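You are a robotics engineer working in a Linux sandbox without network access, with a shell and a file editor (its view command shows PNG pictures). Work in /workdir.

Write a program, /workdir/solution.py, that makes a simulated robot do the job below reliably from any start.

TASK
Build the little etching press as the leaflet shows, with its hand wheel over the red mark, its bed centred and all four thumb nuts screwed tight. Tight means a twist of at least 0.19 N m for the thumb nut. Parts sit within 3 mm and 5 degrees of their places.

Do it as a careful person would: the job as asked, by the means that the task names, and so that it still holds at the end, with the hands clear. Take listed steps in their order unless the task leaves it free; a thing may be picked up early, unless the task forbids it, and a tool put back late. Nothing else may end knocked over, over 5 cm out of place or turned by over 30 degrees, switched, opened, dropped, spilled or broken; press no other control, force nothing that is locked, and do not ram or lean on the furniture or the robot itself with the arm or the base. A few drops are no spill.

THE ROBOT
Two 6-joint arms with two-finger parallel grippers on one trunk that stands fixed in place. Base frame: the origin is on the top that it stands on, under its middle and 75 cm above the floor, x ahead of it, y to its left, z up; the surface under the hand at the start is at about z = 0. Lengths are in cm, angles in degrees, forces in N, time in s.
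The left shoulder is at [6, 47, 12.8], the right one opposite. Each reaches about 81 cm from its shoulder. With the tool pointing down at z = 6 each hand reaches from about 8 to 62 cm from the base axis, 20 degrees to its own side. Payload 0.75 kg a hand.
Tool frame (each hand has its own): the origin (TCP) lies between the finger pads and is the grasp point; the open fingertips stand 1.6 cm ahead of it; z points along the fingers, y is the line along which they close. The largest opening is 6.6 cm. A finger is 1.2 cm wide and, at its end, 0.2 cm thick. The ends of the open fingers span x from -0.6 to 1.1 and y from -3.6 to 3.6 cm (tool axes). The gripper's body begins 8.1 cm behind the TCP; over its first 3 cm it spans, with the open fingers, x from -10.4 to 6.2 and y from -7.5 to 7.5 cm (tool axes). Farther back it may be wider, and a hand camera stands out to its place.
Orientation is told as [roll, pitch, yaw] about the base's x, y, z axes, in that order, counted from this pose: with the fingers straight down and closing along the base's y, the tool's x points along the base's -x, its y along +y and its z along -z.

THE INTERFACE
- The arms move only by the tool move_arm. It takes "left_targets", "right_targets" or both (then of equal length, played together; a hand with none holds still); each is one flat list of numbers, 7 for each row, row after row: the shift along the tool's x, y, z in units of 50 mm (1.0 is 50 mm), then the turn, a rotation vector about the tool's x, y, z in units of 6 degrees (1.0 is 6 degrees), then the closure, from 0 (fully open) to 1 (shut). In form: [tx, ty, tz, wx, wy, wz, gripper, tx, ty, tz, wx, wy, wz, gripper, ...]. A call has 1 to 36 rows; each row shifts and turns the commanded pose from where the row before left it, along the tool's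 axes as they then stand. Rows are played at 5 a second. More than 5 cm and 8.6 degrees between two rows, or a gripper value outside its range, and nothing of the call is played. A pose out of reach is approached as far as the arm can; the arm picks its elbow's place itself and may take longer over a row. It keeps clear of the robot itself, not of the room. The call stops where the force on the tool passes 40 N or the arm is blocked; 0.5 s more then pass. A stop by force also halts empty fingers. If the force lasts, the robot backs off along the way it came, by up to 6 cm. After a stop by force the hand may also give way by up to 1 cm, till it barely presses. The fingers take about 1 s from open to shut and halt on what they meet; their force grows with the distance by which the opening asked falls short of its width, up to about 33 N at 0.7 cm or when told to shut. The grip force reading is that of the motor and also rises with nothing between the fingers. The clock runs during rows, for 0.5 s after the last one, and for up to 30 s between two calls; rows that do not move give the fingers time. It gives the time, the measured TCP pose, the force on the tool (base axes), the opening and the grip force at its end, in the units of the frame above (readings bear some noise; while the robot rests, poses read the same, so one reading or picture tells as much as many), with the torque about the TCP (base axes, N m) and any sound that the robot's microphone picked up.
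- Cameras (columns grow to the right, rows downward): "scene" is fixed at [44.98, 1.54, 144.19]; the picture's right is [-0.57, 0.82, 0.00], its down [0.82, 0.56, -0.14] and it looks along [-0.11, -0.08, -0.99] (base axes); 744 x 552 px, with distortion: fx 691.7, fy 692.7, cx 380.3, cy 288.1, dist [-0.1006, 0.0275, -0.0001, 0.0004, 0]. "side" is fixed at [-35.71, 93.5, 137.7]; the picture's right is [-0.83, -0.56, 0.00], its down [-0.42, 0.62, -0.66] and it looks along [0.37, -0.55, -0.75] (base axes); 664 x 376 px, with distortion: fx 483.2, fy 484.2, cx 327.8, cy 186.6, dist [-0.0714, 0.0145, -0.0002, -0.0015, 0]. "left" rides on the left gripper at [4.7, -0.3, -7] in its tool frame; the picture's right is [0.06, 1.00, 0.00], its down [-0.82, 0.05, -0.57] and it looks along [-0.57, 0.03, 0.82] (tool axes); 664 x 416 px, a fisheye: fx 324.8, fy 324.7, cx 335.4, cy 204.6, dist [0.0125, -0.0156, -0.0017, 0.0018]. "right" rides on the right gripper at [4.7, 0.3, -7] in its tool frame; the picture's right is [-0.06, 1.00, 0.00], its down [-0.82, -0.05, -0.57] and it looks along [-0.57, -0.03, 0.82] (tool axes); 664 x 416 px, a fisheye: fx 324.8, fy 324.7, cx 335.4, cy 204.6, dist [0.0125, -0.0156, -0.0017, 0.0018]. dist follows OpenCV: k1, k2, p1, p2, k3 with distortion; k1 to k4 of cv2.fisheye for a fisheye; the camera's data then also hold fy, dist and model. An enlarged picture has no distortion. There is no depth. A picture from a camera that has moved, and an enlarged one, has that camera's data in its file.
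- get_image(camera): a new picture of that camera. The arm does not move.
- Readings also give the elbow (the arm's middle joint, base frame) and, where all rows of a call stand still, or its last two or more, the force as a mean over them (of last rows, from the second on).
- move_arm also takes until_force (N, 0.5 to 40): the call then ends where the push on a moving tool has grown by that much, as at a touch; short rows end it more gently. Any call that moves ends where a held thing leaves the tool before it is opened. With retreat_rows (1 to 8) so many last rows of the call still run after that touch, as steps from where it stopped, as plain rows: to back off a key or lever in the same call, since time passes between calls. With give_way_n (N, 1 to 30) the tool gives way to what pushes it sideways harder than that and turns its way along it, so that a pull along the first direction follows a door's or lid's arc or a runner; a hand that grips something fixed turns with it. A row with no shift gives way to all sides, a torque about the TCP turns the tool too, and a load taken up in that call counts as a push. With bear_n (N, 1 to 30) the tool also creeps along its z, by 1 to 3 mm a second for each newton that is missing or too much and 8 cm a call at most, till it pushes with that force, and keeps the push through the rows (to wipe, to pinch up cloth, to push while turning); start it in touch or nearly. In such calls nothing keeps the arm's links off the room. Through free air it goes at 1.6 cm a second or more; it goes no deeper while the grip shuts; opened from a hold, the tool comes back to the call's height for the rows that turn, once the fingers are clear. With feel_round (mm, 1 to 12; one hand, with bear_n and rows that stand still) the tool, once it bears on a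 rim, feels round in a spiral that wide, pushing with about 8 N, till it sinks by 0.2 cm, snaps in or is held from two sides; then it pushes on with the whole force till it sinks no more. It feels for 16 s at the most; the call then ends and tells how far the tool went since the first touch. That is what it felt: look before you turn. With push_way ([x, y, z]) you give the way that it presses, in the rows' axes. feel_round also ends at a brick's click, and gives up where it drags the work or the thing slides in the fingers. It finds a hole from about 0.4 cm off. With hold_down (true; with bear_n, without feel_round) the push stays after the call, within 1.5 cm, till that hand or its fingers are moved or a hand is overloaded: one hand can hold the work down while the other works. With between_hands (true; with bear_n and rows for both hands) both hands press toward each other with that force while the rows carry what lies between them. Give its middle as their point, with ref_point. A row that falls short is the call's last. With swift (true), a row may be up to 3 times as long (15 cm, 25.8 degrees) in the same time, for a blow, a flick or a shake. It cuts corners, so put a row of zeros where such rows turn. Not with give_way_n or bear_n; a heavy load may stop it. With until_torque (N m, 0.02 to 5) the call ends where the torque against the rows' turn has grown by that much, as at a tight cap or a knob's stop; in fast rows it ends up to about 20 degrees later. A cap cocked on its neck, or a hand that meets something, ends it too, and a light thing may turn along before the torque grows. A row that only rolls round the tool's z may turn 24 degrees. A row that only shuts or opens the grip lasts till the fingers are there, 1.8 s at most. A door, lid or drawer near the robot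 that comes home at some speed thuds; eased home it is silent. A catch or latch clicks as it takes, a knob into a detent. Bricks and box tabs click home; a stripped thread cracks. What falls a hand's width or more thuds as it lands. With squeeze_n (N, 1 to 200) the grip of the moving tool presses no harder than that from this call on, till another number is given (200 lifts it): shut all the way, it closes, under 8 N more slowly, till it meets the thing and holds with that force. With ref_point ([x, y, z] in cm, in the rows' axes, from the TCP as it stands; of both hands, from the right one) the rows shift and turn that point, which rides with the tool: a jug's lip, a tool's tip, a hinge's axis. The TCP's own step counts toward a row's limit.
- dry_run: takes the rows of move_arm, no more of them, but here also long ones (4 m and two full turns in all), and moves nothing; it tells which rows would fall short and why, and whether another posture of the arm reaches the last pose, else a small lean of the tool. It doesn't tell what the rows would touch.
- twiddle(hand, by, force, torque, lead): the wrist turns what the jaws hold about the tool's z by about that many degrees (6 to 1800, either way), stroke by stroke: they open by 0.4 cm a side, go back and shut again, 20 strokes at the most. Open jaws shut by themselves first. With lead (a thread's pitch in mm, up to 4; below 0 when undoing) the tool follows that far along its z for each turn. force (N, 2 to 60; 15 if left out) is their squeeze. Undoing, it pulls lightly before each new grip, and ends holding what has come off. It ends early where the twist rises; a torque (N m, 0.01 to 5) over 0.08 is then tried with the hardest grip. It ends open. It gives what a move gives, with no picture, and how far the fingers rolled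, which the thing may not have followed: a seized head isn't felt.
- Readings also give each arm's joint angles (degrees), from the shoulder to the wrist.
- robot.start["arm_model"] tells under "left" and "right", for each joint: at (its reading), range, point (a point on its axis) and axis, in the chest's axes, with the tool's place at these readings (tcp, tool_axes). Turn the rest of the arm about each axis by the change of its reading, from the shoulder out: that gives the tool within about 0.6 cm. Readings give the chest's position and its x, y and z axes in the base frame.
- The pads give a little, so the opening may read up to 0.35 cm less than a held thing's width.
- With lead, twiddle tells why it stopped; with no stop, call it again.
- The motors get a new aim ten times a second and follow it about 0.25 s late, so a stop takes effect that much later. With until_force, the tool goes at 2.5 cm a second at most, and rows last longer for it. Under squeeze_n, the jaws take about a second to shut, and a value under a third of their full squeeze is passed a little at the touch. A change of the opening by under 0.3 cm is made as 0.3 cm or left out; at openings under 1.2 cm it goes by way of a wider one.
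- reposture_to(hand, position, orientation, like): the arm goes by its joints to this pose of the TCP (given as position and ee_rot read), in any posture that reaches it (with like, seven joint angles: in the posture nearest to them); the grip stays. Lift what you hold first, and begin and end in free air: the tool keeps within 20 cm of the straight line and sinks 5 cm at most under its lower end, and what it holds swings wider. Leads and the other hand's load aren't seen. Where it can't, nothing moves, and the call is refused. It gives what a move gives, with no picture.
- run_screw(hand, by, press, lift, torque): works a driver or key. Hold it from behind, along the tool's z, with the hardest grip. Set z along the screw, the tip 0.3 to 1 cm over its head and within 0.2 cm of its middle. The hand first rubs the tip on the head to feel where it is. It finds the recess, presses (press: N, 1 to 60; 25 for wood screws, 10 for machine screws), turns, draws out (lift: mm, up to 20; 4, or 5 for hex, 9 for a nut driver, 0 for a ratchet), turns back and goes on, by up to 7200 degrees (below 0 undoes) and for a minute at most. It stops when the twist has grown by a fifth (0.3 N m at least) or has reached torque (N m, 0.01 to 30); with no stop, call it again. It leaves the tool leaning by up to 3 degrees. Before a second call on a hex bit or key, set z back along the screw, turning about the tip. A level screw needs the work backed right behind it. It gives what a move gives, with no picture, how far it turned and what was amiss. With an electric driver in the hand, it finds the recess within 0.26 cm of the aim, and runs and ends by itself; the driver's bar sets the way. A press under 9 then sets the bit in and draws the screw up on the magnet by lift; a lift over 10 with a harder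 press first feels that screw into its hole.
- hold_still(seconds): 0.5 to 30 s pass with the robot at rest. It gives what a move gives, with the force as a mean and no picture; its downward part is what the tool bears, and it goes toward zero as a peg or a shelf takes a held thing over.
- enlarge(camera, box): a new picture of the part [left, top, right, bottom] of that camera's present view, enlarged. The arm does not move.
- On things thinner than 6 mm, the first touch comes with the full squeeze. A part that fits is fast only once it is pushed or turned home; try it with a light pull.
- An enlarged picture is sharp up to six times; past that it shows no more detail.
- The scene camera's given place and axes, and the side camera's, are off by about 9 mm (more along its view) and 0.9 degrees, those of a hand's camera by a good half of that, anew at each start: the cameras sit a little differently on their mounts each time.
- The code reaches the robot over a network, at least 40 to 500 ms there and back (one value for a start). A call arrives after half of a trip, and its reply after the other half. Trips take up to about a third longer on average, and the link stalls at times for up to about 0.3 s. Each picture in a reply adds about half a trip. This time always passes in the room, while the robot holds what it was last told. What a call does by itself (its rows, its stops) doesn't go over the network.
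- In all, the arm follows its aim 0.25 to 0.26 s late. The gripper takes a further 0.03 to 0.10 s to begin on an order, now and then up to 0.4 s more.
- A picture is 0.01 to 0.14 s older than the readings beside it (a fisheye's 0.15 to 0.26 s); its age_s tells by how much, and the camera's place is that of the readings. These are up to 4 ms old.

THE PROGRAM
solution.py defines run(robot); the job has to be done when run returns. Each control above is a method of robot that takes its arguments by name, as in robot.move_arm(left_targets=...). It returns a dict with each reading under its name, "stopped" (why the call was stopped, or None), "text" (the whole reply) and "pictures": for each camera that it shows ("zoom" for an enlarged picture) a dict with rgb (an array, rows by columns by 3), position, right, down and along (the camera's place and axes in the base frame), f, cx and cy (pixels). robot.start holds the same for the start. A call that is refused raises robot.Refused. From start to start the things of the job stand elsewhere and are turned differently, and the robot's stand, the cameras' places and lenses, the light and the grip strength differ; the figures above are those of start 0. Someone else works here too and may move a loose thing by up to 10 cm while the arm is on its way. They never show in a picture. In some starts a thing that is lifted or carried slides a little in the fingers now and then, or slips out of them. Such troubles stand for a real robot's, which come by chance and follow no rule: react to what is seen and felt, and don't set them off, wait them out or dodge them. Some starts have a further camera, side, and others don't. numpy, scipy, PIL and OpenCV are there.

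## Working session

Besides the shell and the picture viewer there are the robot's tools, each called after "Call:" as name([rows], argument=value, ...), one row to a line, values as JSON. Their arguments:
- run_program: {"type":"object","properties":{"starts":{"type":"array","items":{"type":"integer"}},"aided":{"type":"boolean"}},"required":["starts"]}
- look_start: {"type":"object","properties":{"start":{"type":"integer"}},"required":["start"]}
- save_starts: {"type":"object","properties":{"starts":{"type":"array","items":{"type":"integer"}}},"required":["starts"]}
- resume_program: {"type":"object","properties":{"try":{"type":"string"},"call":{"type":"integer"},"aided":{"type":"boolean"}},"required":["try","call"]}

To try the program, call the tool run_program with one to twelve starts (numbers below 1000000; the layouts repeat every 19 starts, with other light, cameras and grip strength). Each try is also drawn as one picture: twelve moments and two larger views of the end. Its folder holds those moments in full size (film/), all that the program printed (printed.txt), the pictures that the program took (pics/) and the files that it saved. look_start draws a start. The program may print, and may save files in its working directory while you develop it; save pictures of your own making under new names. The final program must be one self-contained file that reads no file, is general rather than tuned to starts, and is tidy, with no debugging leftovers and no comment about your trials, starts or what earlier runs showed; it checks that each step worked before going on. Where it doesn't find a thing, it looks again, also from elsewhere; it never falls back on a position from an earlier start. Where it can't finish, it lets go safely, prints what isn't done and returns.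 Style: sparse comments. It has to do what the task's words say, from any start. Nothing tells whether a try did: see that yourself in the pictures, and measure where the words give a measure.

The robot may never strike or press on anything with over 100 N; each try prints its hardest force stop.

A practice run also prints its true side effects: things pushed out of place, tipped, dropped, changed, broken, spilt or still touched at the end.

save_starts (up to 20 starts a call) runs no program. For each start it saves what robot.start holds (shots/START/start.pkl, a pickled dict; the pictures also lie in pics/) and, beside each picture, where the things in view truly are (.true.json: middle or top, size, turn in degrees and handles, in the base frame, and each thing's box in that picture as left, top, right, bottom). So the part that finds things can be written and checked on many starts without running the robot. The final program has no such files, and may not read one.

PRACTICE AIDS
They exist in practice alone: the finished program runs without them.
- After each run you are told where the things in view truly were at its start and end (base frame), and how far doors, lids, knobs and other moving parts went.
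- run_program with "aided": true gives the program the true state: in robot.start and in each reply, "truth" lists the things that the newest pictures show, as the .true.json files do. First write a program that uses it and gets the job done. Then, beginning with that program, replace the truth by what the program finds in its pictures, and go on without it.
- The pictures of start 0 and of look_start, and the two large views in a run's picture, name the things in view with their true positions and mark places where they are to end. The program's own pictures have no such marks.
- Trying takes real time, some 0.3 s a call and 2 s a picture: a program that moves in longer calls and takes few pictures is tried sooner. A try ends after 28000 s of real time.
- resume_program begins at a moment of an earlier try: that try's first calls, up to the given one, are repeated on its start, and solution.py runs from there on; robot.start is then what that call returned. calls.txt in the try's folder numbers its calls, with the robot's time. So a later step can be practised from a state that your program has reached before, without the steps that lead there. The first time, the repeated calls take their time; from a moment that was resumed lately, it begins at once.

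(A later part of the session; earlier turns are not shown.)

```bash
cd /workdir && cat src/20_shapes.py && cat dev/top2.py
```

```text
# ---------------------------------------------------------------- the kit and the gripper

COLOURS = ("steel", "teal", "red", "gold", "cream", "dark", "wood")
MAT, PLATE = 0.8, 2.0    # heights over the table
POST_TOP, NUT_SEAT = 10.38, 9.25
TIP, OPEN = 1.6, 6.6
PAD = 0.35    # the middle of the pads along the tool's x


def base_shape():
    s = Shape(0.4)
    s.box((-9.93, -7.43, -1.2), (9.93, 7.43, -0.03))
    x, y, r = 9.78, 7.28, 0.19
    s.lines([(x, y, -r), (-x, y, -r), (-x, -y, -r), (x, -y, -r), (x, y, -r)], "dark", r=r, spacing=0.6)
    for a, b in itertools.product((-1, 1), repeat=2):
        foot = np.array([3 * a, 5 * b, 0])
        s.drum(foot, foot + Z * (POST_TOP - 0.1), 0.393)
        s.line(foot + Z * 0.3, foot + Z * (POST_TOP - 0.2), "steel", 0.393)
        s.ring(foot + Z * POST_TOP, Z, 0.3, "steel", 12)
        x, top, floor = 7.5 * a, 4.02, 2.72
        s.box((x - 1.2, 3 * b, 0), (x + 1.2, 3.8 * b, floor))
        for k in (-1, 1):
            s.box((x + 0.335 * k, 3 * b, 0), (x + 1.2 * k, 3.8 * b, top))
            s.line((x + 1.2 * k, 3 * b, top), (x + 1.2 * k, 3.8 * b, top), "dark")
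            for y in (3 * b, 3.8 * b):
                s.lines([(x + 1.2 * k, y, 0), (x + 1.2 * k, y, top), (x + 0.535 * k, y, top)], "dark")
                s.lines([(x, y, floor), (x + 0.335 * k, y, floor), (x + 0.335 * k, y, top - 0.2)], "dark")
    for colour, x0, x1, y0, y1 in (("red", -2.015, 2.015, -7.305, -6.275), ("gold", -9.7, -8.285, -2.505, 2.505)):
        s.lines([(x, y, 0.02) for x, y in ((x0, y0), (x1, y0), (x1, y1), (x0, y1), (x0, y0))], colour, spacing=0.2)
    return s


def notch_shape():
    """A bearing block with no edges but the two across its top."""
    s = Shape()
    s.solid(corners((-4.2, -0.9, -1.5), (4.2, 0.9, 0.2)), "teal")
    for a in (-1, 1):
        s.solid(corners((0.65 * a, -0.9, -1.5), (4.2 * a, 0.9, 1.5)), "teal")
        s.line((0.66 * a, -0.88, 1.35), (0.66 * a, 0.88, 1.35), "teal")
    return s


def block_shape():
    s = notch_shape()
    for a in (-1, 1):
        for z in (-1.485, 1.485):
            s.line((4.185 * a, -0.88, z), (4.185 * a, 0.88, z), "teal")
            s.ring((3 * a, 0, z), Z, 0.49, "teal")
        for y in (-0.885, 0.885):
            s.lines([(0, y, -1.485), (4.185 * a, y, -1.485), (4.185 * a, y, 1.485), (0.85 * a, y, 1.485)], "teal")
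            s.line((0.65 * a, y, 0.5), (0.65 * a, y, 1.3), "teal")
            s.line((0, y, 0.2), (0.35 * a, y, 0.2), "teal")
    return s


def bar_shape():
    s = Shape()
    s.box((-4.2, -0.9, -0.5), (4.2, 0.9, 0.5), "cream")
    for a, b in itertools.product((-1, 1), repeat=2):
        s.ring((3 * a, 0, 0.5 * b), Z, 0.48, "cream")
    return s


def bed_shape():
    s = Shape(0.4)
    s.box((-10, -2.9, -0.6), (10, 2.9, 0.6), "cream")
    return s


def sleeve_shape():
    s = Shape(0.15)
    s.drum(-0.7 * Z, 0.7 * Z, 0.8, "steel", n=28)
    for z in (-0.7, 0.7):
        s.ring(z * Z, Z, 0.45, "steel")
    return s


def nut_shape():
    s = Shape(0.15, spin=10)
    s.solid(np.r_[circle(-0.15 * Z, Z, 1.25, 12)[0], circle(0.85 * Z, Z, 1.25, 12)[0]], "gold")
    s.drum(-0.85 * Z, -0.15 * Z, 0.8, "gold", ends=(0,))
    for rim, hole in ((-0.15, -0.85), (0.85, 0.85)):
        s.lines(circle(rim * Z, Z, 1.25, 12)[0][np.arange(13) % 12], "gold")
        s.ring(hole * Z, Z, 0.43, "gold")
    return s


def roller_shape(r, half, axle, end, colour, wheel=False):
    s = Shape()
    s.drum(-half * Y, half * Y, r, colour, 0.2)
    s.drum(half * Y, end * Y, axle, "steel", ends=(1,), n=12)
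    s.drum(-half * Y, -(7.9 if wheel else end) * Y, axle, "steel", ends=() if wheel else (1,), n=12)
    if wheel:
        s.drum(-7.9 * Y, -9.2 * Y, 2.8, "red", 0.15, n=36)
    return s


def cradle_shape(gap, y, height):
    s = Shape(0.14)
    for a, b in itertools.product((-1, 1), repeat=2):
        y0, y1 = (y - 0.4) * b, (y + 0.4) * b
        s.solid(corners((gap * a, y0, -height), (1.4 * a, y1, 0.3)), "wood")
        s.lines([((gap + 0.2) * a, y0, 0.3), (1.4 * a, y0, 0.3), (1.4 * a, y1, 0.3), ((gap + 0.2) * a, y1, 0.3)], "wood")
    return s


@functools.lru_cache(None)
def finger_shape(opening):
    s = Shape()
    sections = ((TIP, -0.2, 0.9, 0, 0.2), (-4, -2, 2.2, 0.45, 2.4), (-5, -2.4, 2.8, 0.5, 2.5), (-7.7, -2, 2.4, 0.4, 2.6))
    for k in (-1, 1):
        s.solid(np.array([(x, k * (opening / 2 + y), z) for z, x0, x1, y0, y1 in sections for x in (x0, x1) for y in (y0, y1)]))
    return s


@functools.lru_cache(None)
def hand_shape(opening):
    s = Shape().include(finger_shape(opening))
    s.box((-2.1, -7.6, -10.4), (2.5, 7.6, -7.6))
    s.box((4, -1.3, -9.3), (6.4, 1.3, -6.7))
    s.box((-10.6, -2.4, -15.3), (-3, 2.4, -10))
    s.box((-3.4, -3.4, -23), (3.4, 3.4, -9.3))
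    return s


class Kind:
    """A sort of part: how it can lie, which turns leave it the same, and how the fingers can take it."""

    def __init__(self, name, count, shape, rests, turns, grips=(), cradle=None):
        self.name, self.count, self.shape, self.cradle = name, count, shape, cradle
        self.small = norm(shape.hull).max() < 2
        self.cradled = cradle and Kind(name, count, Shape().include(shape).include(cradle), [O], turns)
        self.rests = [rot(v) for v in rests]
        self.turns = np.array([frame(R=R) for R in turns])
        self.grasps, self.widths = [], []
        for (axis, width, point, depth), lean, flip in itertools.product(grips, range(0, 360, 9), (1, -1)):
            z = rot(axis * lean) @ (X if axis[2] else Z)
            x = np.cross(flip * axis, z)
            self.grasps.append(frame(point + z * (depth - TIP) - x * PAD, np.c_[x, flip * axis, z]))
            self.widths.append(width)

    def lying(self, rest, x, y, floor, yaw):
        return frame((x, y, floor - (self.shape.hull @ rest[2]).min()), rot(Z * yaw) @ rest)

    def yaws(self, rest, step):
        """The turns on the table that give different poses."""
        same = [heading(R[:, 0]) % 360 for R in rest @ self.turns[:, :3, :3] @ rest.T if R[2, 2] > 0.999]
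        return np.arange(0, min([a for a in same if a > 1] + [360]) - 1, step)


O = np.zeros(3)
HALF = [rot(Z * a) for a in (0, 180)]
ROUND = [rot(Z * a) for a in range(0, 360, 15)]
BASE = Kind("base", 1, base_shape(), [O], HALF[:1])
MARK = Kind("red mark", 1, Shape().box((-2, -0.5, 0), (2, 0.5, 0.1), "red"), [O], HALF)
BLOCK = Kind("bearing block", 4, block_shape(), [O, 90 * X, 90 * Y], HALF,
             [(Y, 1.8, O, 0.8), (Z, 3.0, 1.75 * X, 0.6), (Z, 3.0, -1.75 * X, 0.6)])
BAR = Kind("bridge bar", 2, bar_shape(), [O, 90 * X, 90 * Y], HALF + [R @ rot(180 * X) for R in HALF],
           [(Y, 1.8, O, 0.38), (Y, 1.8, 1.6 * X, 0.38), (Y, 1.8, -1.6 * X, 0.38), (Z, 1.0, O, 0.6)])
BED = Kind("bed", 1, bed_shape(), [O], HALF, [(Y, 5.8, O, 0.3)])
SLEEVE = Kind("sleeve", 4, sleeve_shape(), [O, 90 * Y], ROUND + [R @ rot(180 * Y) for R in ROUND], [(Y, 1.55, O, 0.55)])
NUT = Kind("thumb nut", 4, nut_shape(), [O, 90 * Y, 180 * Y], ROUND, [(Y, 2.4, 0.3 * Z, 0.8)])
LOWER = Kind("lower roller", 1, roller_shape(1.5, 4, 0.6, 6, "steel"), [O], HALF, [(X, 3.0, O, 0.7)], cradle_shape(0.65, 5, 1.8))
THIN = Kind("thin roller", 2, roller_shape(0.79, 2.85, 0.3, 3.87, "gold"), [O], HALF, [(X, 1.6, O, 0.55)], cradle_shape(0.35, 3.4, 1.2))
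TOP = Kind("top roller", 1, roller_shape(1.5, 4, 0.6, 6, "steel", True), [-6 * X], HALF[:1], [(X, 3.0, -Y, 0.8)], cradle_shape(0.65, 5, 3.1))
NOTCH = notch_shape()
KINDS = (TOP, BED, BLOCK, BAR, THIN, NUT, LOWER, SLEEVE)


class Thing:
    """A part, where it was last seen."""

    def __init__(self, kind, T, cradled=False):
        self.kind, self.shape, self.T, self.cradled = kind, kind.shape, T, cradled
        self.seated, self.misses = False, 0


class Seat:
    """A part's place in the base's frame, and how far above it the part first meets the press.

    A seated part is usually within play of that place; one that is seen within slack of it (shifts and turns) can be nowhere else."""

    def __init__(self, kind, x, y, z, entry=None, play=0.05, slack=(0.24, 0.24, 0.24, 3.5, 3.5, 3.5)):
        self.kind, self.T, self.threaded, self.play, self.slack = kind, frame((x, y, z)), entry is None, play, slack
        self.thing, self.tight = None, False
        over_posts = POST_TOP - z - kind.shape.hull[:, 2].min()
        self.entry, self.lift = over_posts if entry is None else entry, over_posts + 1.4


def leaflet():
    posts, in_slots = list(itertools.product((-3, 3), (-5, 5))), (0.3, 0.8, 0.8, 7, 180, 3)
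    return [*(Seat(BLOCK, 0, y, 1.5) for y in (-5, 5)),
            Seat(LOWER, 0, 0, 2.3, 2.2, 0.03, in_slots),
            *(Seat(THIN, x, 0, 3.0, 1.8, slack=in_slots) for x in (-7.5, 7.5)),
            *(Seat(SLEEVE, x, y, 3.7, slack=(0.3, 0.3, 0.45, 8, 8, 180)) for x, y in posts),
            Seat(BED, 0, 0, 4.4, 0.25, (0.3, 0.06, 0.05), (1.0, 0.3, 0.22, 2.5, 1.5, 2)),
            *(Seat(BLOCK, 0, y, 5.9) for y in (-5, 5)),
            Seat(TOP, 0, 0, 6.7, 2.2, 0.03, in_slots),
            *(Seat(BAR, 0, y, 7.9) for y in (-5, 5)),
            *(Seat(NUT, x, y, NUT_SEAT + 0.8, play=(0.05, 0.05, 0.2), slack=(0.24, 0.24, 0.5, 6, 6, 180)) for x, y in posts)]
exec(open('/workdir/dev/top1.py').read().split("if __name__")[0])
def rounded(s, a, b, r, colour, rho, n):
    a, b = np.array(a, float), np.array(b, float); axis = unit(b - a)
    s.solid(np.concatenate([circle(p, axis, q, 12)[0] for p, q in ((a, r - .7 * rho), (a + axis * .7 * rho, r), (b - axis * .7 * rho, r), (b, r - .7 * rho))]), colour)
    s.line(a + axis * rho, b - axis * rho, colour, r)
    for p in (a + axis * rho, b - axis * rho):
        for side in (rho, -rho): s.add(*circle(p, axis, r - rho, n), side, colour)
def shape(r, half, axle, end, colour, rho, wrho=None, dish=None, face=7.9):
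    s = Shape()
    if rho: rounded(s, -half * Y, half * Y, r, colour, rho, 20)
    else: s.drum(-half * Y, half * Y, r, colour, 0.2)
    s.drum(half * Y, end * Y, axle, "steel", ends=(1,), n=12)
    s.drum(-half * Y, -(face if wrho is not None else end) * Y, axle, "steel", ends=() if wrho is not None else (1,), n=12)
    if wrho: rounded(s, -face * Y, -9.2 * Y, 2.8, "red", wrho, 36)
    elif wrho == 0: s.drum(-7.9 * Y, -9.2 * Y, 2.8, "red", 0.15, n=36)
    if dish:
        for y in (face, 9.2): s.ring(-y * Y, Y, dish, "red", 30)
    return s
def load(name, tag, n=40):
    out = []; seen = set()
    for f, d, e in cases(name, tag):
        key = f.split('/')[-2], round((inv(e['start']) @ d['views'][0]['T'])[1, 3] / 6)
        if key in seen or not key[0].startswith(('020', '018')): continue
        seen.add(key); out.append(([unpack(v) for v in d['views']], e))
    return out[:n]
def test(data, variants):
    res = {k: [] for k in variants}
    for views, e in data:
        T = e['start']; tool = views[0].T @ views[0].blind[0][1]; side = np.sign((inv(T) @ views[0].T)[1, 3] + 1)
        for k, s in variants.items():
            f = Fit(views, s, T, loose((0.2, 0.08, 0.2), (1.5, 3, 1.5), tool), apply(tool, (PAD, 0, .9)))
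            d = (inv(T) @ f.T)[:3, 3]; res[k].append([side, f.score, f.count, d[1] * side, (f.T - T)[2, 3], f.x[-1] * 4])
    for k, r in res.items():
        r = np.array(r); print(k, *[f'| n{(r[:,0]==sd).sum()} {r[r[:, 0] == sd, 1:].mean(0)} sd{r[r[:, 0] == sd, 3].std():.2f}' for sd in (1, -1) if (r[:, 0] == sd).any()])
if __name__ == '__main__':
    data = load('top roller', 'inspect')
    V = {f'{rho},{wrho},{dish},{face}': shape(1.5, 4, .6, 6, 'steel', rho, wrho, dish, face) for rho, wrho, dish, face in ((0, 0, None, 7.9), (0, .15, None, 7.9), (0, .25, None, 7.9), (0, .35, None, 7.9), (.2, .25, None, 7.9), (.3, .25, None, 7.9), (.3, .25, 2.1, 7.9), (.3, .25, 2.15, 7.9), (.3, .25, 2.2, 7.9), (.3, .25, 2.15, 7.8), (.3, .25, 2.15, 8.0))}
    test(data, V)
```

```bash
cd /workdir && cat src/10_geom.py && cat src/40_arm.py
```

```text
"""Builds the little etching press. Lengths are in cm and angles in degrees; poses are 4 x 4 matrices."""
import contextlib
import functools
import itertools

import cv2
import numpy as np
from scipy.linalg import block_diag
from scipy.ndimage import binary_fill_holes
from scipy.optimize import least_squares, linprog
from scipy.spatial import ConvexHull
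from scipy.spatial.transform import Rotation

X, Y, Z = np.eye(3)
DOWN = np.diag([-1.0, 1.0, -1.0])
RNG = np.random.default_rng(0)
cv2.setNumThreads(1)


# ---------------------------------------------------------------- geometry

def rot(v):
    return cv2.Rodrigues(np.radians(np.array(v, float)))[0]


def rotvec(R):
    return np.degrees(Rotation.from_matrix(R[:3, :3]).as_rotvec())


def frame(p=(0, 0, 0), R=None):
    T = np.eye(4)
    T[:3, 3] = p
    if R is not None:
        T[:3, :3] = R
    return T


def inv(T):
    return frame(-T[:3, :3].T @ T[:3, 3], T[:3, :3].T)


def apply(T, P):
    return np.asarray(P, float) @ T[:3, :3].T + T[:3, 3]


def norm(v):
    v = np.asarray(v, float)
    return np.sqrt(np.einsum("...i,...i", v, v))


def unit(v):
    v = np.asarray(v, float)
    return v / (norm(v)[..., None] + 1e-12)


def angle(a, b):
    return np.degrees(np.arccos(np.clip(unit(a) @ unit(b), -1, 1)))


def heading(v):
    return np.degrees(np.arctan2(v[1], v[0]))


def twist(d, pivot):
    """The motion that turns by d[3:6] about pivot and shifts by d[:3]."""
    R = rot(d[3:6])
    return frame(pivot - R @ pivot + d[:3], R)


def gap(A, B):
    """The shift and turn that take pose B to pose A."""
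    return np.r_[A[:3, 3] - B[:3, 3], rotvec(A[:3, :3] @ B[:3, :3].T)]


def shifted(T, d):
    return frame(T[:3, 3] + d, T[:3, :3])


def swing(a, b):
    """The least rotation that takes direction a to direction b."""
    n = np.cross(unit(a), unit(b))
    return rot(unit(n) * angle(a, b)) if norm(n) > 1e-9 else np.eye(3)


def between(A, B, step, turn):
    """Poses on the straight way from A to B, without A."""
    d = gap(B, A)
    n = max(1, int(np.ceil(max(norm(d[:3]) / step, norm(d[3:]) / turn))))
    return [frame(A[:3, 3] + d[:3] * i / n, rot(d[3:] * i / n) @ A[:3, :3]) for i in range(1, n + 1)]


def across(axis):
    a = unit(np.cross(axis, X if abs(axis[0]) < 0.9 else Y))
    return a, np.cross(axis, a)


def circle(centre, axis, r, n):
    a, b = across(unit(axis))
    t = np.arange(n)[:, None] * 2 * np.pi / n
    return centre + r * (a * np.cos(t) + b * np.sin(t)), b * np.cos(t) - a * np.sin(t)


def corners(lo, hi):
    return np.array(list(itertools.product(*zip(lo, hi))), float)


class Shape:
    """A thing's visible edges (sharp ones and outlines of round bodies) and the convex solids that it fills."""

    def __init__(self, spacing=0.25, spin=0):
        self.spacing, self.spin = spacing, spin    # spin: how far its turn about z is always in doubt
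        self.edges = np.zeros((0, 8))    # point, tangent, radius of the round body, colour
        self.solids, self.bodies = [], []    # planes with bounding balls; corners with colours
        self.hull, self.skin = np.zeros((2, 0, 3))

    def add(self, P, T, r, colour):
        rows = np.c_[P, np.broadcast_to(T, P.shape), np.full(len(P), r), np.full(len(P), COLOURS.index(colour))]
        self.edges = np.r_[self.edges, rows]

    def line(self, a, b, colour, r=0.0, spacing=None):
        a, b = np.array(a, float), np.array(b, float)
        n = max(2, int(round(norm(b - a) / (spacing or self.spacing) + 0.13)))
        P = a + (b - a) * (np.arange(n)[:, None] + 0.8) / (n + 0.6)
        for side in ((r, -r) if r else (0,)):
            self.add(P, unit(b - a), side, colour)

    def lines(self, points, colour, **more):
            self.line(a, b, colour, **more)

    def ring(self, centre, axis, r, colour, n=20):
        self.add(*circle(np.array(centre, float), axis, r, n), 0, colour)

    def solid(self, points, colour=None):
        hull, centre = ConvexHull(points), np.mean(points, 0)
        _, first = np.unique(hull.equations.round(5), axis=0, return_index=True)
        self.solids.append((hull.equations[first], centre, norm(points - centre).max()))
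        self.bodies.append((points, colour))
        self.hull = np.r_[self.hull, points]
        pairs = {pair for face in hull.simplices for pair in itertools.combinations(sorted(face), 2)}
        skin = np.concatenate([points] + [np.linspace(points[a], points[b], 2 + int(norm(points[a] - points[b]) / 0.4)) for a, b in pairs])
        self.skin = np.r_[self.skin, skin[np.unique(np.round(skin / 0.3), axis=0, return_index=True)[1]]]

    def box(self, lo, hi, colour=None):
        P = corners(lo, hi)
        self.solid(P, colour)
        for a, b in itertools.combinations(P, 2):
            if colour and np.count_nonzero(a != b) == 1:
                self.line(a, b, colour)
        return self

    def drum(self, a, b, r, colour=None, bevel=0.0, ends=(0, 1), n=20, spacing=None):
        a, b = np.array(a, float), np.array(b, float)
        axis = unit(b - a)
        self.solid(np.r_[circle(a + axis * bevel, axis, r, 12)[0], circle(b - axis * bevel, axis, r, 12)[0]], colour)
        if colour:
            self.line(a + axis * bevel, b - axis * bevel, colour, r, spacing)
            for end in ends:
                self.ring((a, b)[end], axis, r - bevel, colour, n)
        return self

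    def include(self, other, T=np.eye(4)):
        E = other.edges.copy()
        E[:, :3], E[:, 3:6] = apply(T, E[:, :3]), E[:, 3:6] @ T[:3, :3].T
        self.edges = np.r_[self.edges, E]
        self.solids += [(planes @ inv(T), apply(T, centre), size) for planes, centre, size in other.solids]
        self.bodies += [(apply(T, points), colour) for points, colour in other.bodies]
        self.hull, self.skin = np.r_[self.hull, apply(T, other.hull)], np.r_[self.skin, apply(T, other.skin)]
        return self

    def outline(self, eye):
        """Edge points, tangents and colours as seen from eye."""
        P, T, r = self.edges[:, :3], self.edges[:, 3:6], self.edges[:, 6:7]
        sight = eye - P
        sight = sight - T * np.sum(sight * T, 1, keepdims=True)
        lean = np.clip(np.abs(r) / (norm(sight)[:, None] + 1e-9), 0, 1)
        sight = unit(sight)
        return P + r * np.sqrt(1 - lean ** 2) * np.cross(T, sight) + np.abs(r) * lean * sight, T, self.edges[:, 7].astype(int)

    def hides(self, eye, P, margin=-0.04):
        hidden = np.zeros(len(P), bool)
        ray = P - eye
        length = norm(ray)
        for planes, centre, size in self.solids:
            ahead, far = ray @ (centre - eye) / length, norm(centre - eye)
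            near = np.flatnonzero((far ** 2 - ahead ** 2 < (size + 0.1) ** 2) & (length > far - size) & ~hidden)
            if len(near):
                rate = planes[:, :3] @ ray[near].T + 1e-12
                t = (margin - planes[:, :3] @ eye - planes[:, 3])[:, None] / rate
                hidden[near] = np.where(rate < 0, t, 0).max(0, initial=0) < np.where(rate > 0, t, 1).min(0, initial=1)
        return hidden

    def distance(self, P, cap=2.0):
        """About how far each point lies outside the solids."""
        d = np.full(len(P), cap)
        for planes, centre, size in self.solids:
            near = np.flatnonzero(norm(P - centre) < size + cap)
            if len(near):
                d[near] = np.minimum(d[near], (planes[:, :3] @ P[near].T + planes[:, 3:]).max(0))
        return d


def outside(P, placed):
    """About how far each point lies outside the placed shapes."""
    d = np.full(len(P), 2.0)
    for shape, T in placed:
        near = np.flatnonzero(norm(P - T[:3, 3]) < norm(shape.hull).max() + 2)
        if len(near):
            d[near] = np.minimum(d[near], shape.distance(apply(inv(T), P[near])))
    return d


# ---------------------------------------------------------------- the arms

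HAND = np.array([[0.0, 0, 1], [0, 1, 0], [-1, 0, 0]])


def forward(Q, lengths):
    """Tool poses, from the shoulder, for rows of waist, shoulder, elbow and three wrist angles."""
    Q = np.atleast_2d(Q)
    upper = Rotation.from_euler("ZY", Q[:, :2], degrees=True)
    fore = Rotation.from_euler("ZY", np.c_[Q[:, 0], Q[:, 1] + Q[:, 2]], degrees=True)
    hand = fore * Rotation.from_euler("XYX", Q[:, 3:], degrees=True)
    T = np.tile(np.eye(4), (len(Q), 1, 1))
    T[:, :3, :3] = hand.as_matrix() @ HAND
    T[:, :3, 3] = sum(length * link.apply(X) for length, link in zip(lengths, (upper, fore, hand)))
    return T


def inverse(T, lengths):
    """The angles with the elbow up and the wrist bent down; nan where out of reach."""
    T = np.reshape(T, (-1, 4, 4))
    a, b, c = lengths
    W = T[:, :3, 3] - c * T[:, :3, 2]
    with np.errstate(invalid="ignore"):
        elbow = np.arccos((norm(W) ** 2 - a * a - b * b) / (2 * a * b))
    waist = np.arctan2(W[:, 1], W[:, 0])
    shoulder = -np.arctan2(W[:, 2], norm(W[:, :2])) - np.arctan2(b * np.sin(elbow), a + b * np.cos(elbow))
    M = Rotation.from_euler("ZY", np.c_[waist, np.nan_to_num(shoulder + elbow)]).inv().as_matrix() @ T[:, :3, :3] @ HAND.T
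    wrist = np.arctan2(M[:, 1, 0], -M[:, 2, 0]), np.arccos(np.clip(M[:, 0, 0], -1, 1)), np.arctan2(M[:, 0, 1], M[:, 0, 2])
    return np.degrees(np.column_stack([waist, shoulder, elbow, *wrist]))


class Link:
    """The robot, with its newest readings."""

    def __init__(self, robot):
        self.robot, self.last, self.still = robot, dict(robot.start), True

    def call(self, control, **arguments):
        reply = getattr(self.robot, control)(**arguments)
        self.last.update(reply)
        self.still = control in ("hold_still", "get_image", "enlarge")
        return reply

    def picture(self, camera, box=None):
        if not self.still:
            self.call("hold_still", seconds=0.5)
        if box is None:
            return View(self.call("get_image", camera=camera)["pictures"][camera])
        return View(self.call("enlarge", camera=camera, box=[int(round(v)) for v in box])["pictures"]["zoom"])


class Body:
    """An arm's true geometry: how its joints' zeros, its foot and its camera differ from what is read."""

    DOUBT = np.r_[0.7, 0.7, 0.7, 2, 2, 1.5, 1, 1, 0.2, 0.3, 0.3, 0.4, 0.4, 0.7, 0.35, 0.35, 0.35, 4, 4, 8]

    def __init__(self, shoulder, lengths, camera):
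        self.shoulder, self.lengths, self.stated = shoulder, lengths, camera
        self.sightings, self.agreed = [], 0
        self.set(np.zeros(20))

    def set(self, x):
        self.x, self.zero = x, x[:6]
        self.foot = frame(self.shoulder + x[6:9], rot([x[9], x[10], 0]))
        self.camera = self.stated @ frame(x[11:14], rot(x[14:17]))

    def poses(self, Q):
        return self.foot @ forward(Q + self.zero, self.lengths)

    def joints(self, T):
        return inverse(inv(self.foot) @ np.asarray(T), self.lengths) - self.zero

    def learn(self, q, eye, fit, B, settled):
        """Takes in a fit of the base, seen from the camera pose eye at the joint angles q. Gives the base's pose."""
        noise = fit.cov + np.diag(np.repeat([0.02, 0.05], 3) ** 2)
        self.sightings.append((q, inv(fit.T) @ eye, np.linalg.inv(np.linalg.cholesky(noise))))
        Q, eyes, weight = map(np.array, zip(*self.sightings))

        def base():
            return B if settled else frame(B[:3, 3] + [*self.x[17:19], 0], rot(Z * self.x[19]) @ B[:3, :3])

        def misfit(x):
            self.set(x * self.DOUBT)
            T, seen = self.poses(Q) @ self.camera, base() @ eyes
            turn = Rotation.from_matrix(seen[:, :3, :3] @ T[:, :3, :3].transpose(0, 2, 1)).as_rotvec(degrees=True)
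            return np.r_[np.einsum("nij,nj->ni", weight, np.c_[seen[:, :3, 3] - T[:, :3, 3], turn]).ravel(), x]

        best = least_squares(misfit, np.r_[self.x[:17], 0, 0, 0] / self.DOUBT, loss="soft_l1", f_scale=2.5, max_nfev=25)
        misses = np.abs(misfit(best.x)[:-20]).reshape(-1, 6).max(1)
        self.agreed = int(np.sum(misses < 6))
        return base()


class Stopped(Exception):
    """A move did not go through."""


class Arm:
    """One arm: its rows, the sag and friction of its joints, and its camera."""

    def __init__(self, link, name):
        self.link, self.name = link, name
        model = link.last["arm_model"][name]
        points = np.array(model["point"])
        self.shoulder = points[1] + link.last["chest position"]
        self.side = np.sign(self.shoulder[1])
        self.lengths = norm(np.diff([points[1], points[3], points[5], model["tcp"]], axis=0))
        self.lens = View(link.last["pictures"][name])
        self.body = Body(self.shoulder, self.lengths, inv(self.reading) @ self.lens.T)
        real = [0, 1, 3, 4, 5, 6]
        self.limits = np.array(model["range"])[real].T + (self.q - np.array(model["at"])[real]) * [0, 1, 1, 0, 1, 0]
        self.closure = 0.0
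        self.order = self.aim = None
        self.way, self.bias = np.zeros(6), np.zeros(6)

    def read(self, key):
        return self.link.last[f"{self.name}_{key}"]

    @property
    def reading(self):
        return frame(self.read("position"), Rotation.from_euler("xyz", self.read("ee_rot"), degrees=True).as_matrix() @ DOWN)

    @property
    def q(self):
        return inverse(shifted(self.reading, -self.shoulder), self.lengths)[0]

    @property
    def pose(self):
        return self.body.poses(self.q)[0]

    def lead(self, Q, way):
        """By how much the aim has to lead the joints, against weight and friction."""
        Q = np.atleast_2d(Q)
        upper, fore, roll, pitch = np.radians([Q[:, 1], Q[:, 1] + Q[:, 2], Q[:, 3], Q[:, 4]])
        out = np.cos(fore) * np.cos(pitch) - np.sin(fore) * np.sin(pitch) * np.cos(roll)
        upper, fore, none = np.cos(upper), np.cos(fore), 0 * out
        sag = np.c_[none, -1.08 * upper - 0.5 * fore - 0.3 * out, -0.65 * fore - 0.3 * out,
                    0.6 * np.sin(roll) * np.sin(pitch), -0.35 * out, none]
        return sag + way * (np.array([0.21, 0.3, 0.28, 0.1, 0.1, 0.36]) + 0.42 * np.abs(sag))

    def command(self, control, **arguments):
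        try:
            reply = self.link.call(control, **arguments)
        except self.link.robot.Refused as refusal:
            raise Stopped(str(refusal))
        if reply["stopped"] or any("out of reach" in key for key in reply):
            self.order = None
            raise Stopped(reply["stopped"] or "out of reach")
        return reply

    def anchor(self):
        """Gives the arm a known commanded pose where it stands."""
        self.way, self.bias = np.zeros(6), np.zeros(6)
        self.aim = self.q + self.lead(self.q, 0)[0]
        order = shifted(forward(self.aim, self.lengths)[0], self.shoulder)
        angles = Rotation.from_matrix(order[:3, :3] @ DOWN).as_euler("xyz", degrees=True)
        self.command("reposture_to", hand=self.name, position=order[:3, 3].tolist(), orientation=angles.tolist(),
                     like=list(self.read("joint angles")))
        self.order = order

    def play(self, aims, **options):
        rows = []
        for T in frame(self.shoulder) @ forward(aims, self.lengths):
            for pose in between(self.order, T, 4.9, 8.4):
                step = inv(self.order) @ pose
                rows += [*step[:3, 3] / 5, *rotvec(step) / 6, self.closure]
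                self.order = pose
        self.aim = np.atleast_2d(aims)[-1]
        for i in range(0, len(rows), 7 * 36):
            self.command("move_arm", **{f"{self.name}_targets": [float(v) for v in rows[i:i + 7 * 36]]}, **options)

    def follow(self, Q, speed=3.5, rest=0):
        """Goes along a path of joint angles, at up to speed cm a row."""
        if self.order is None:
            self.anchor()
        Q = np.r_[[self.q], np.atleast_2d(Q)]
        if not np.isfinite(Q).all():
            raise Stopped("out of reach")
        T = forward(Q, self.lengths)
        turn = Rotation.from_matrix(T[1:, :3, :3] @ T[:-1, :3, :3].transpose(0, 2, 1)).magnitude()
        rows = np.r_[0, np.cumsum(np.maximum(norm(np.diff(T[:, :3, 3], axis=0)) / speed, np.degrees(turn) / 7) + 1e-6)]
        pace = np.r_[0.5, np.ones(int(rows[-1])), 0.4] if rows[-1] > 1 else np.ones(1)
        at = np.r_[0, np.cumsum(pace)] / pace.sum() * rows[-1]
        Q = np.column_stack([np.interp(at, rows, joint) for joint in Q.T])
        aims, mark = [], Q[0]
        for q in Q[1:]:
            moved = np.abs(q - mark) > [0.03, 0.04, 0.05, 0.1, 0.1, 0.15]
            self.way, mark = np.where(moved, np.sign(q - mark), self.way), np.where(moved, q, mark)
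            aims.append(q + self.lead(q, self.way)[0] + self.bias)
        self.play(aims + aims[-1:] * rest)

    def roll(self, by, pace=23.9, **options):
        """Turns the last joint alone. Returns False where until_torque ends that."""
        if self.order is None:
            self.anchor()
        n = 1 + int(abs(by) / pace)
        self.aim, self.order = self.aim + np.r_[np.zeros(5), by], self.order @ frame(R=rot(Z * by))
        try:
            self.command("move_arm", **{f"{self.name}_targets": [0, 0, 0, 0, 0, float(by / n / 6), self.closure] * n}, **options)
        except Stopped as stop:
            if "torque grew" not in str(stop):
                raise
            return False
        return True

    def trim(self):
        """In free air: takes up what the readings show of the lead that is needed."""
        if self.order is not None:
            self.bias = np.clip(self.aim - self.q - self.lead(self.q, self.way)[0], -2, 2)

    def glide(self, T, speed=2.0, rest=0):
        self.follow(self.body.joints(between(self.pose, T, 0.5, 2)), speed, rest)

    def settle(self, T, points, within, tries=5):
        """Brings points that ride with the tool to where they are at T, to within so much along x, y and z."""
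        for i in range(tries):
            if (np.abs(apply(T, points) - apply(self.pose, points)) < np.multiply(within, 1 + 0.06 * i)).all():
                return
            self.trim()
            self.glide(T)
            if norm(T[:3, 3] - self.pose[:3, 3]) > 0.85:
                raise Stopped("something is in the way")

    def lower(self, T, points, speed):
        """Goes down to T. Returns whether the points that ride with the tool came down with it."""
        self.trim()
        self.glide(T, speed)
        return (apply(self.pose, points) - apply(T, points)).mean(0)[2] < 0.5

    def grip(self, opening, **options):
        if self.order is None:
            self.anchor()
        self.closure = float(np.clip(1 - opening / OPEN, 0, 1))
        self.play([self.aim], **options)
        return self.read("grip_width")

    def mount(self, view, q):
        view.T = self.body.poses(q)[0] @ self.body.camera
        view.blind = [(finger_shape(round(self.read("grip_width"), 1)), inv(self.body.camera))]
        return view

    def look(self, box=None):
        view = self.link.picture(self.name, box)
        view.q = self.q
        return self.mount(view, self.q)

    def study(self, points):
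        """A whole picture, and one enlarged round the points."""
        view = self.look()
        uv = np.clip(view.project(points), 0, view.size)
        half = np.clip(0.55 * np.ptp(uv, axis=0).max() + 25, 70, 170)
        middle = np.clip((uv.min(0) + uv.max(0)) / 2, half, view.size - half)
        return [view, self.look([*(middle - half), *(middle + half)])]
```

```bash
cd /workdir && sed -n 1,300p src/60_job.py
```

```text
# ---------------------------------------------------------------- the job

class Unfinished(Exception):
    """The job cannot go on."""


class Load:
    """What a hand holds; grasp is the tool's pose in the part's frame."""

    def __init__(self, arm, thing, grasp, width):
        self.arm, self.thing, self.grasp, self.width = arm, thing, grasp, width

    @property
    def pose(self):
        return self.arm.pose @ inv(self.grasp)


class Job:
    def __init__(self, robot):
        self.link = Link(robot)
        self.arms = [Arm(self.link, name) for name in ("left", "right")]
        self.space = Space(self.arms)
        self.seats = leaflet()
        self.seat, self.load, self.out = None, None, set(self.arms)
        self.looked, self.fitted = None, None    # what was seen from where the hand now is; a part let go at its seat
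        self.error = frame()    # from where the base should be to where it was seen from there
        self.losses = 0
        self.failures, self.doubts = [], []    # tool poses that did not work; places where no part was to be had

    # moving about

    def carried(self, arm):
        shape = hand_shape(round(arm.read("grip_width"), 1))
        if self.load and self.load.arm is arm:
            shape = Shape().include(shape).include(self.load.thing.shape, inv(self.load.grasp))
        return shape

    def nearest(self, point):
        return min(self.arms, key=lambda arm: norm(point - arm.shoulder))

    def travel(self, arm, T):
        for other in self.out - {arm}:
            self.park(other)
        self.out.add(arm)
        self.go(arm, T)

    def go(self, arm, T):
        goal = arm.body.joints(T)[0]
        path = self.space.route(arm, self.carried(arm), goal) if np.isfinite(goal).all() else None
        if path is None:
            raise Stopped("no free way")
        arm.bias[:] = 0
        arm.follow(path)

    def park(self, arm):
        self.go(arm, frame((33, 42 * arm.side, 25), DOWN))
        self.out.discard(arm)

    def back_off(self, arm):
        """Up, and away from the arm's foot, as far as the arm reaches or till it is over everything."""
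        arm.order, T = None, arm.pose
        lowest, out = apply(T, self.carried(arm).hull)[:, 2].min(), (T[:3, 3] - arm.shoulder) * [1, 1, 0]
        up = Z + 0.6 * unit(out) * (norm(out) < 17)
        path = arm.body.joints([shifted(T, h * up) for h in np.arange(0.5, max(CRUISE - lowest, 1), 0.5)])
        path = path[np.cumprod(path[:, 2] > 12) > 0]
        with contextlib.suppress(Stopped):
            if len(path):
                arm.follow(path, 1.5)

    # looking round

    def vantage(self, arm, point, spin, out, aside):
        for lean in range(0, 40, 5):
            R = rot(Z * heading(point - arm.shoulder)) @ rot([aside, -out - lean, 0]) @ rot(Z * spin) @ DOWN
            T = frame(point - R @ (arm.body.camera[:3, 3] + [-8, 0, 22.5]), R)
            T[2, 3] = max(T[2, 3], 17.5)
            if self.space.room(arm, arm.body.joints(T))[0] > 0 and self.space.clearance(self.carried(arm), T)[0] > 1:
                return T
        raise Stopped("no such view")

    def spot_base(self, view):
        """Looks for the base where it is expected, and else by its red mark."""
        fits, eye, press = [], view.T[:3, 3], self.space.press()
        held = [(self.load.thing.shape, self.load.pose)] if self.load else []
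        for _ in range(0 if self.space.B is None else 3):
            fits.append(Fit([view], press, self.space.B, loose(0.5, 2.5), eye, held))
            if fits[-1].score > 0.55:
                break
        else:
            chart = Chart([view])
            for (x, y, yaw), more in itertools.product(chart.guesses(MARK, MARK.rests[0], chart.shown, 4), (0, 180)):
                T = frame((x, y, PLATE), rot(Z * (yaw + more))) @ frame(6.8 * Y)
                fits.append(Fit([view], press, T, loose((0.5, 0.5, 1), (3, 3, 6)), np.array([x, y, PLATE]), held))
        for fit in sorted(fits, key=lambda fit: -fit.score)[:1]:
            fit = Fit([view], press, fit.T, loose(0.5, 2.0), eye, held, search=False)
            if fit.score > 0.5 and fit.count > 90:
                return fit
        return None

    def circle_base(self, arm):
        """Views of the base from one side after another, each with its fit or None."""
        angles = [(0, 5, 0), (70, 30, 0), (140, 15, 25), (60, 10, -25), (-60, 35, 15), (-130, 10, -20), (-50, 10, 28)]
        for i, (spin, out, aside) in enumerate(angles + list(RNG.uniform((-150, 0, -28), (150, 35, 28), (14, 3)))):
            guess = np.array([32, 6 * arm.side, PLATE]) + min(i, 6) * RNG.uniform(-2, 2, 3) * [1, 2, 0]
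            try:
                self.travel(arm, self.vantage(arm, (guess if self.space.B is None else self.space.B[:3, 3]) + 3 * Z, spin, out, aside))
            except Stopped:
                continue
            view = arm.look()
            yield view, self.spot_base(view)
        raise Unfinished("the press's base was not found")

    def calibrate(self, arm):
        """Learns the arm's true geometry from the base. Returns the views."""
        space, views, settled = self.space, [], self.space.B is not None
        for view, fit in self.circle_base(arm):
            views.append(view)
            if fit:
                if space.B is None:
                    space.rebase(fit.T)
                space.B = arm.body.learn(view.q, view.T, fit, space.B, settled)
            if arm.body.agreed >= 7:
                return [arm.mount(view, view.q) for view in views]

    def survey(self, arm, cells, views=(), height=23):
        """Takes pictures till all the cells have been seen well."""
        space, views = self.space, list(views)

        def worth(view):
            return ramp(view.sharpness(cells, space.stand + space.placed()[:1]), 0.55, 0.8)

        seen, options, chosen = np.max([np.zeros(len(cells))] + [worth(view) for view in views], 0), [], []
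        for cell in cells[RNG.integers(len(cells), size=260)]:
            R = rot(Z * heading(cell - arm.shoulder)) @ rot(Y * RNG.uniform(-12, 25)) @ rot(Z * RNG.uniform(0, 360)) @ DOWN
            reach = np.clip(norm((cell - arm.shoulder)[:2]) + RNG.uniform(-8, 8), 22, 46)
            T = frame(arm.shoulder * [1, 1, 0] + reach * unit((cell - arm.shoulder) * [1, 1, 0]) + height * Z, R)
            q = arm.body.joints(T)[0]
            if space.room(arm, q)[0] > 0.5 and space.clearance(hand_shape(OPEN), T)[0] > 1:
                options.append((T, worth(arm.mount(arm.lens, q))))
        while options and len(chosen) < 9:
            T, gain = max(options, key=lambda option: np.maximum(option[1] - seen, 0).sum())
            if np.maximum(gain - seen, 0).sum() < 3:
                break
            chosen.append(T)
            seen = np.maximum(seen, gain)
        while chosen:
            T = chosen.pop(np.argmin(norm((arm.body.joints(chosen) - arm.q) * [2, 1, 1, 1, 1, 1])))
            try:
                self.travel(arm, T)
                views.append(arm.look())
            except Stopped:
                self.back_off(arm)
        return views

    def cells(self, arm):
        P = np.array([(x, y, 1.0) for x in range(0, 57, 2) for y in range(-59, 60, 2)])
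        return P[(P[:, 1] * arm.side > -8) & (self.space.stand[0][0].distance(P * [1, 1, 0.3]) > 0.5)
                 & ((P[:, 0] > 10) | (np.abs(P[:, 1]) < 45)) & self.space.table[Chart.cell(P)]]

    def note(self, chart, kind, area=True):
        """Adds the missing parts of a kind that the chart shows in the area. A doubtful one gets a close look first."""
        space, doubtful = self.space, []
        area &= space.inland & chart.clear & (sum(norm(chart.grid - p) < 1.5 for p in self.doubts) < 2)
        for form, fallen in ((kind.cradled, False), (kind, False), (kind, True)):
            known = space.placed() + space.cradles() * (form is kind)
            for fit in chart.find(form, space.missing(kind) + 2, area, space.heights, known, None, fallen) if form and space.missing(kind) else ():
                thing = Thing(kind, fit.T, form is not kind)
                if fit.worth < 0.5 or fallen:
                    doubtful.append((fit.worth - 0.05 * fallen, thing))
                elif space.wants(thing):
                    space.add(thing)
        for _, thing in sorted(doubtful, key=lambda pair: -pair[0])[:space.missing(kind) + 3]:
            if not space.wants(thing):
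                continue
            if any(self.recognise(arm, thing, True) for arm in itertools.islice(self.sides(thing.T[:3, 3]), 2)):
                space.add(thing)
            else:
                self.doubts.append(thing.T[:3, 3] * [1, 1, 0])

    def explore(self):
        views = []
        for arm in self.arms:
            arm.grip(OPEN)
        for arm in self.arms[::-1]:
            views += self.survey(arm, self.cells(arm), self.calibrate(arm))
        self.stock(Chart(views))

    def stock(self, chart):
        space = self.space
        space.table, space.mat = chart.ground(space.B)
        space.inland = cv2.erode(np.uint8(space.table | (Chart.apart(space.stand) < 2.5)), disc(3)) > 0
        space.inland &= space.table & (Chart.grid[..., 0] > -1)
        space.rebase(space.B)
        for kind in KINDS:
            self.note(chart, kind)

    def search(self, kind, near=None):
        """Looks for a missing part, first round where it was and then everywhere. Returns whether one was found."""
        missing, middle = self.space.missing(kind), O if near is None else near
        arms = sorted(self.arms, key=lambda arm: norm(middle - arm.shoulder))
        rounds = [(arms[0], 18, 14)] * (near is not None) + [(arm, height, 200) for height in (22, 18) for arm in arms]
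        for arm, height, radius in rounds:
            cells = self.cells(arm)
            cells = cells[norm(cells - middle) < radius]
            if len(cells):
                arm.grip(OPEN)
                self.note(Chart(self.survey(arm, cells, height=height)), kind, norm(Chart.grid - middle) < radius + 4)
            if self.space.missing(kind) < missing:
                return True
        return False

    def lost(self, thing):
        self.space.take(thing)
        self.losses += 1
        self.doubts.append(thing.T[:3, 3] * [1, 1, 0])
        self.search(thing.kind, self.doubts[-1])

    # close looks

    def sides(self, point):
        """Brings a hand's camera to one view of a point after another."""
        arm = self.nearest(point)
        for spin, out, aside in RNG.uniform((-150, -5, -15), (150, 20, 15), (12, 3)):
            try:
                self.travel(arm, self.vantage(arm, point, spin, out, aside))
            except Stopped:
                self.back_off(arm)
            else:
                yield arm

    def recognise(self, arm, thing, doubtful=False):
        """Renews a loose part's pose from the hand's camera. Returns whether it is there."""
        space, kind = self.space, thing.kind
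        arm.grip(OPEN)
        views, others = arm.study(apply(thing.T, kind.shape.hull)), space.placed([thing])
        if space.on_base(thing):
            fits = [Fit(views, kind.shape, thing.T, loose(0.25, 3.0), others=others)]
        else:
            near = space.table & (norm(Chart.grid - thing.T[:3, 3] * [1, 1, 0]) < 3.5)
            others += space.vacant * (not thing.cradled)
            fits = Chart(views).find(kind.cradled if thing.cradled else kind, 1, near, space.heights, others, thing.T)
        for fit in fits:
            needed = 2.2 if doubtful else 1.0 if norm((fit.T - thing.T)[:3, 3]) < 0.35 else 1.9
            if (fit.score - 0.25) * np.sqrt(min(fit.count, 150)) > needed:
                turned = kind is TOP and fit.T[:3, 1] @ thing.T[:3, 1] < 0    # the wheel can be out of view
                thing.T = fit.T @ frame(R=HALF[int(turned)])
                return True
        return False

    def refind(self, arm, thing):
        if self.recognise(arm, thing):
            return
        if self.space.on_base(thing):
            self.fitted = thing
        else:
            self.lost(thing)

    def base_seen(self, arm, views):
        """The motion from where the base should be to where these views put it. A base that has slid is followed."""
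        space = self.space
        held = [(self.load.thing.shape, self.load.pose)] if self.load else []

        def close():
            return Fit(views, BASE.shape, space.B, loose(0.06, 0.2), views[0].T[:3, 3], space.placed()[1:] + held, search=False)

        fit = close()
        if fit.score < 0.47 and fit.count > 30:
            wide = Fit(views, space.press(), space.B, loose((0.5, 0.5, 0.05), (0.15, 0.15, 2.5)), others=held)
            space.rebase((wide if wide.score > 0.47 else next(fit for _, fit in self.circle_base(arm) if fit)).T)
            fit = close()
        return fit.T @ inv(space.B) if fit.score > 0.35 else frame()

    def inspect(self):
        """Renews the pose of the load in the fingers. Returns the views, or None if it is not seen there."""
        load, arm = self.load, self.load.arm
        shape, pad = load.thing.shape, apply(arm.pose, (PAD, 0, 0.9))
        views = arm.study(apply(load.pose, shape.hull))
        fits = [Fit(views, shape, load.pose, loose((0.2, 0.08, 0.2), (1.5, 3, 1.5), arm.pose), pad)]
        for tip in (0, 12, -12, 25, -25, 40, -40) * (fits[0].score < 0.5):
            T = twist(np.r_[O, arm.pose[:3, 1] * tip], pad) @ load.pose
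            fits.append(Fit(views, shape, T, loose((0.7, 0.1, 0.4), (2, 6, 2), arm.pose), pad))
        best = max(fits, key=lambda fit: fit.score)
        if best.score < 0.35:
            return None
        load.grasp = inv(best.T) @ arm.pose
        return views

    def check_seat(self):
        """Looks, from more sides if need be, whether the part has come to rest in its seat, or else where it is."""
        space, seat, thing, views = self.space, self.seat, self.fitted, []
        thing.T = space.B @ seat.T
        for i, arm in zip(range(3), itertools.chain(list(self.out), self.sides(thing.T[:3, 3]))):
            arm.grip(OPEN)
            views += arm.study(apply(thing.T, thing.shape.hull))
            error = self.base_seen(arm, views[-2:])
            for view in views[-2:]:
                view.T = inv(error) @ view.T
            others = space.placed([thing])
            best = Fit(views, thing.shape, thing.T, loose(seat.play, 0.7), others=others)
```

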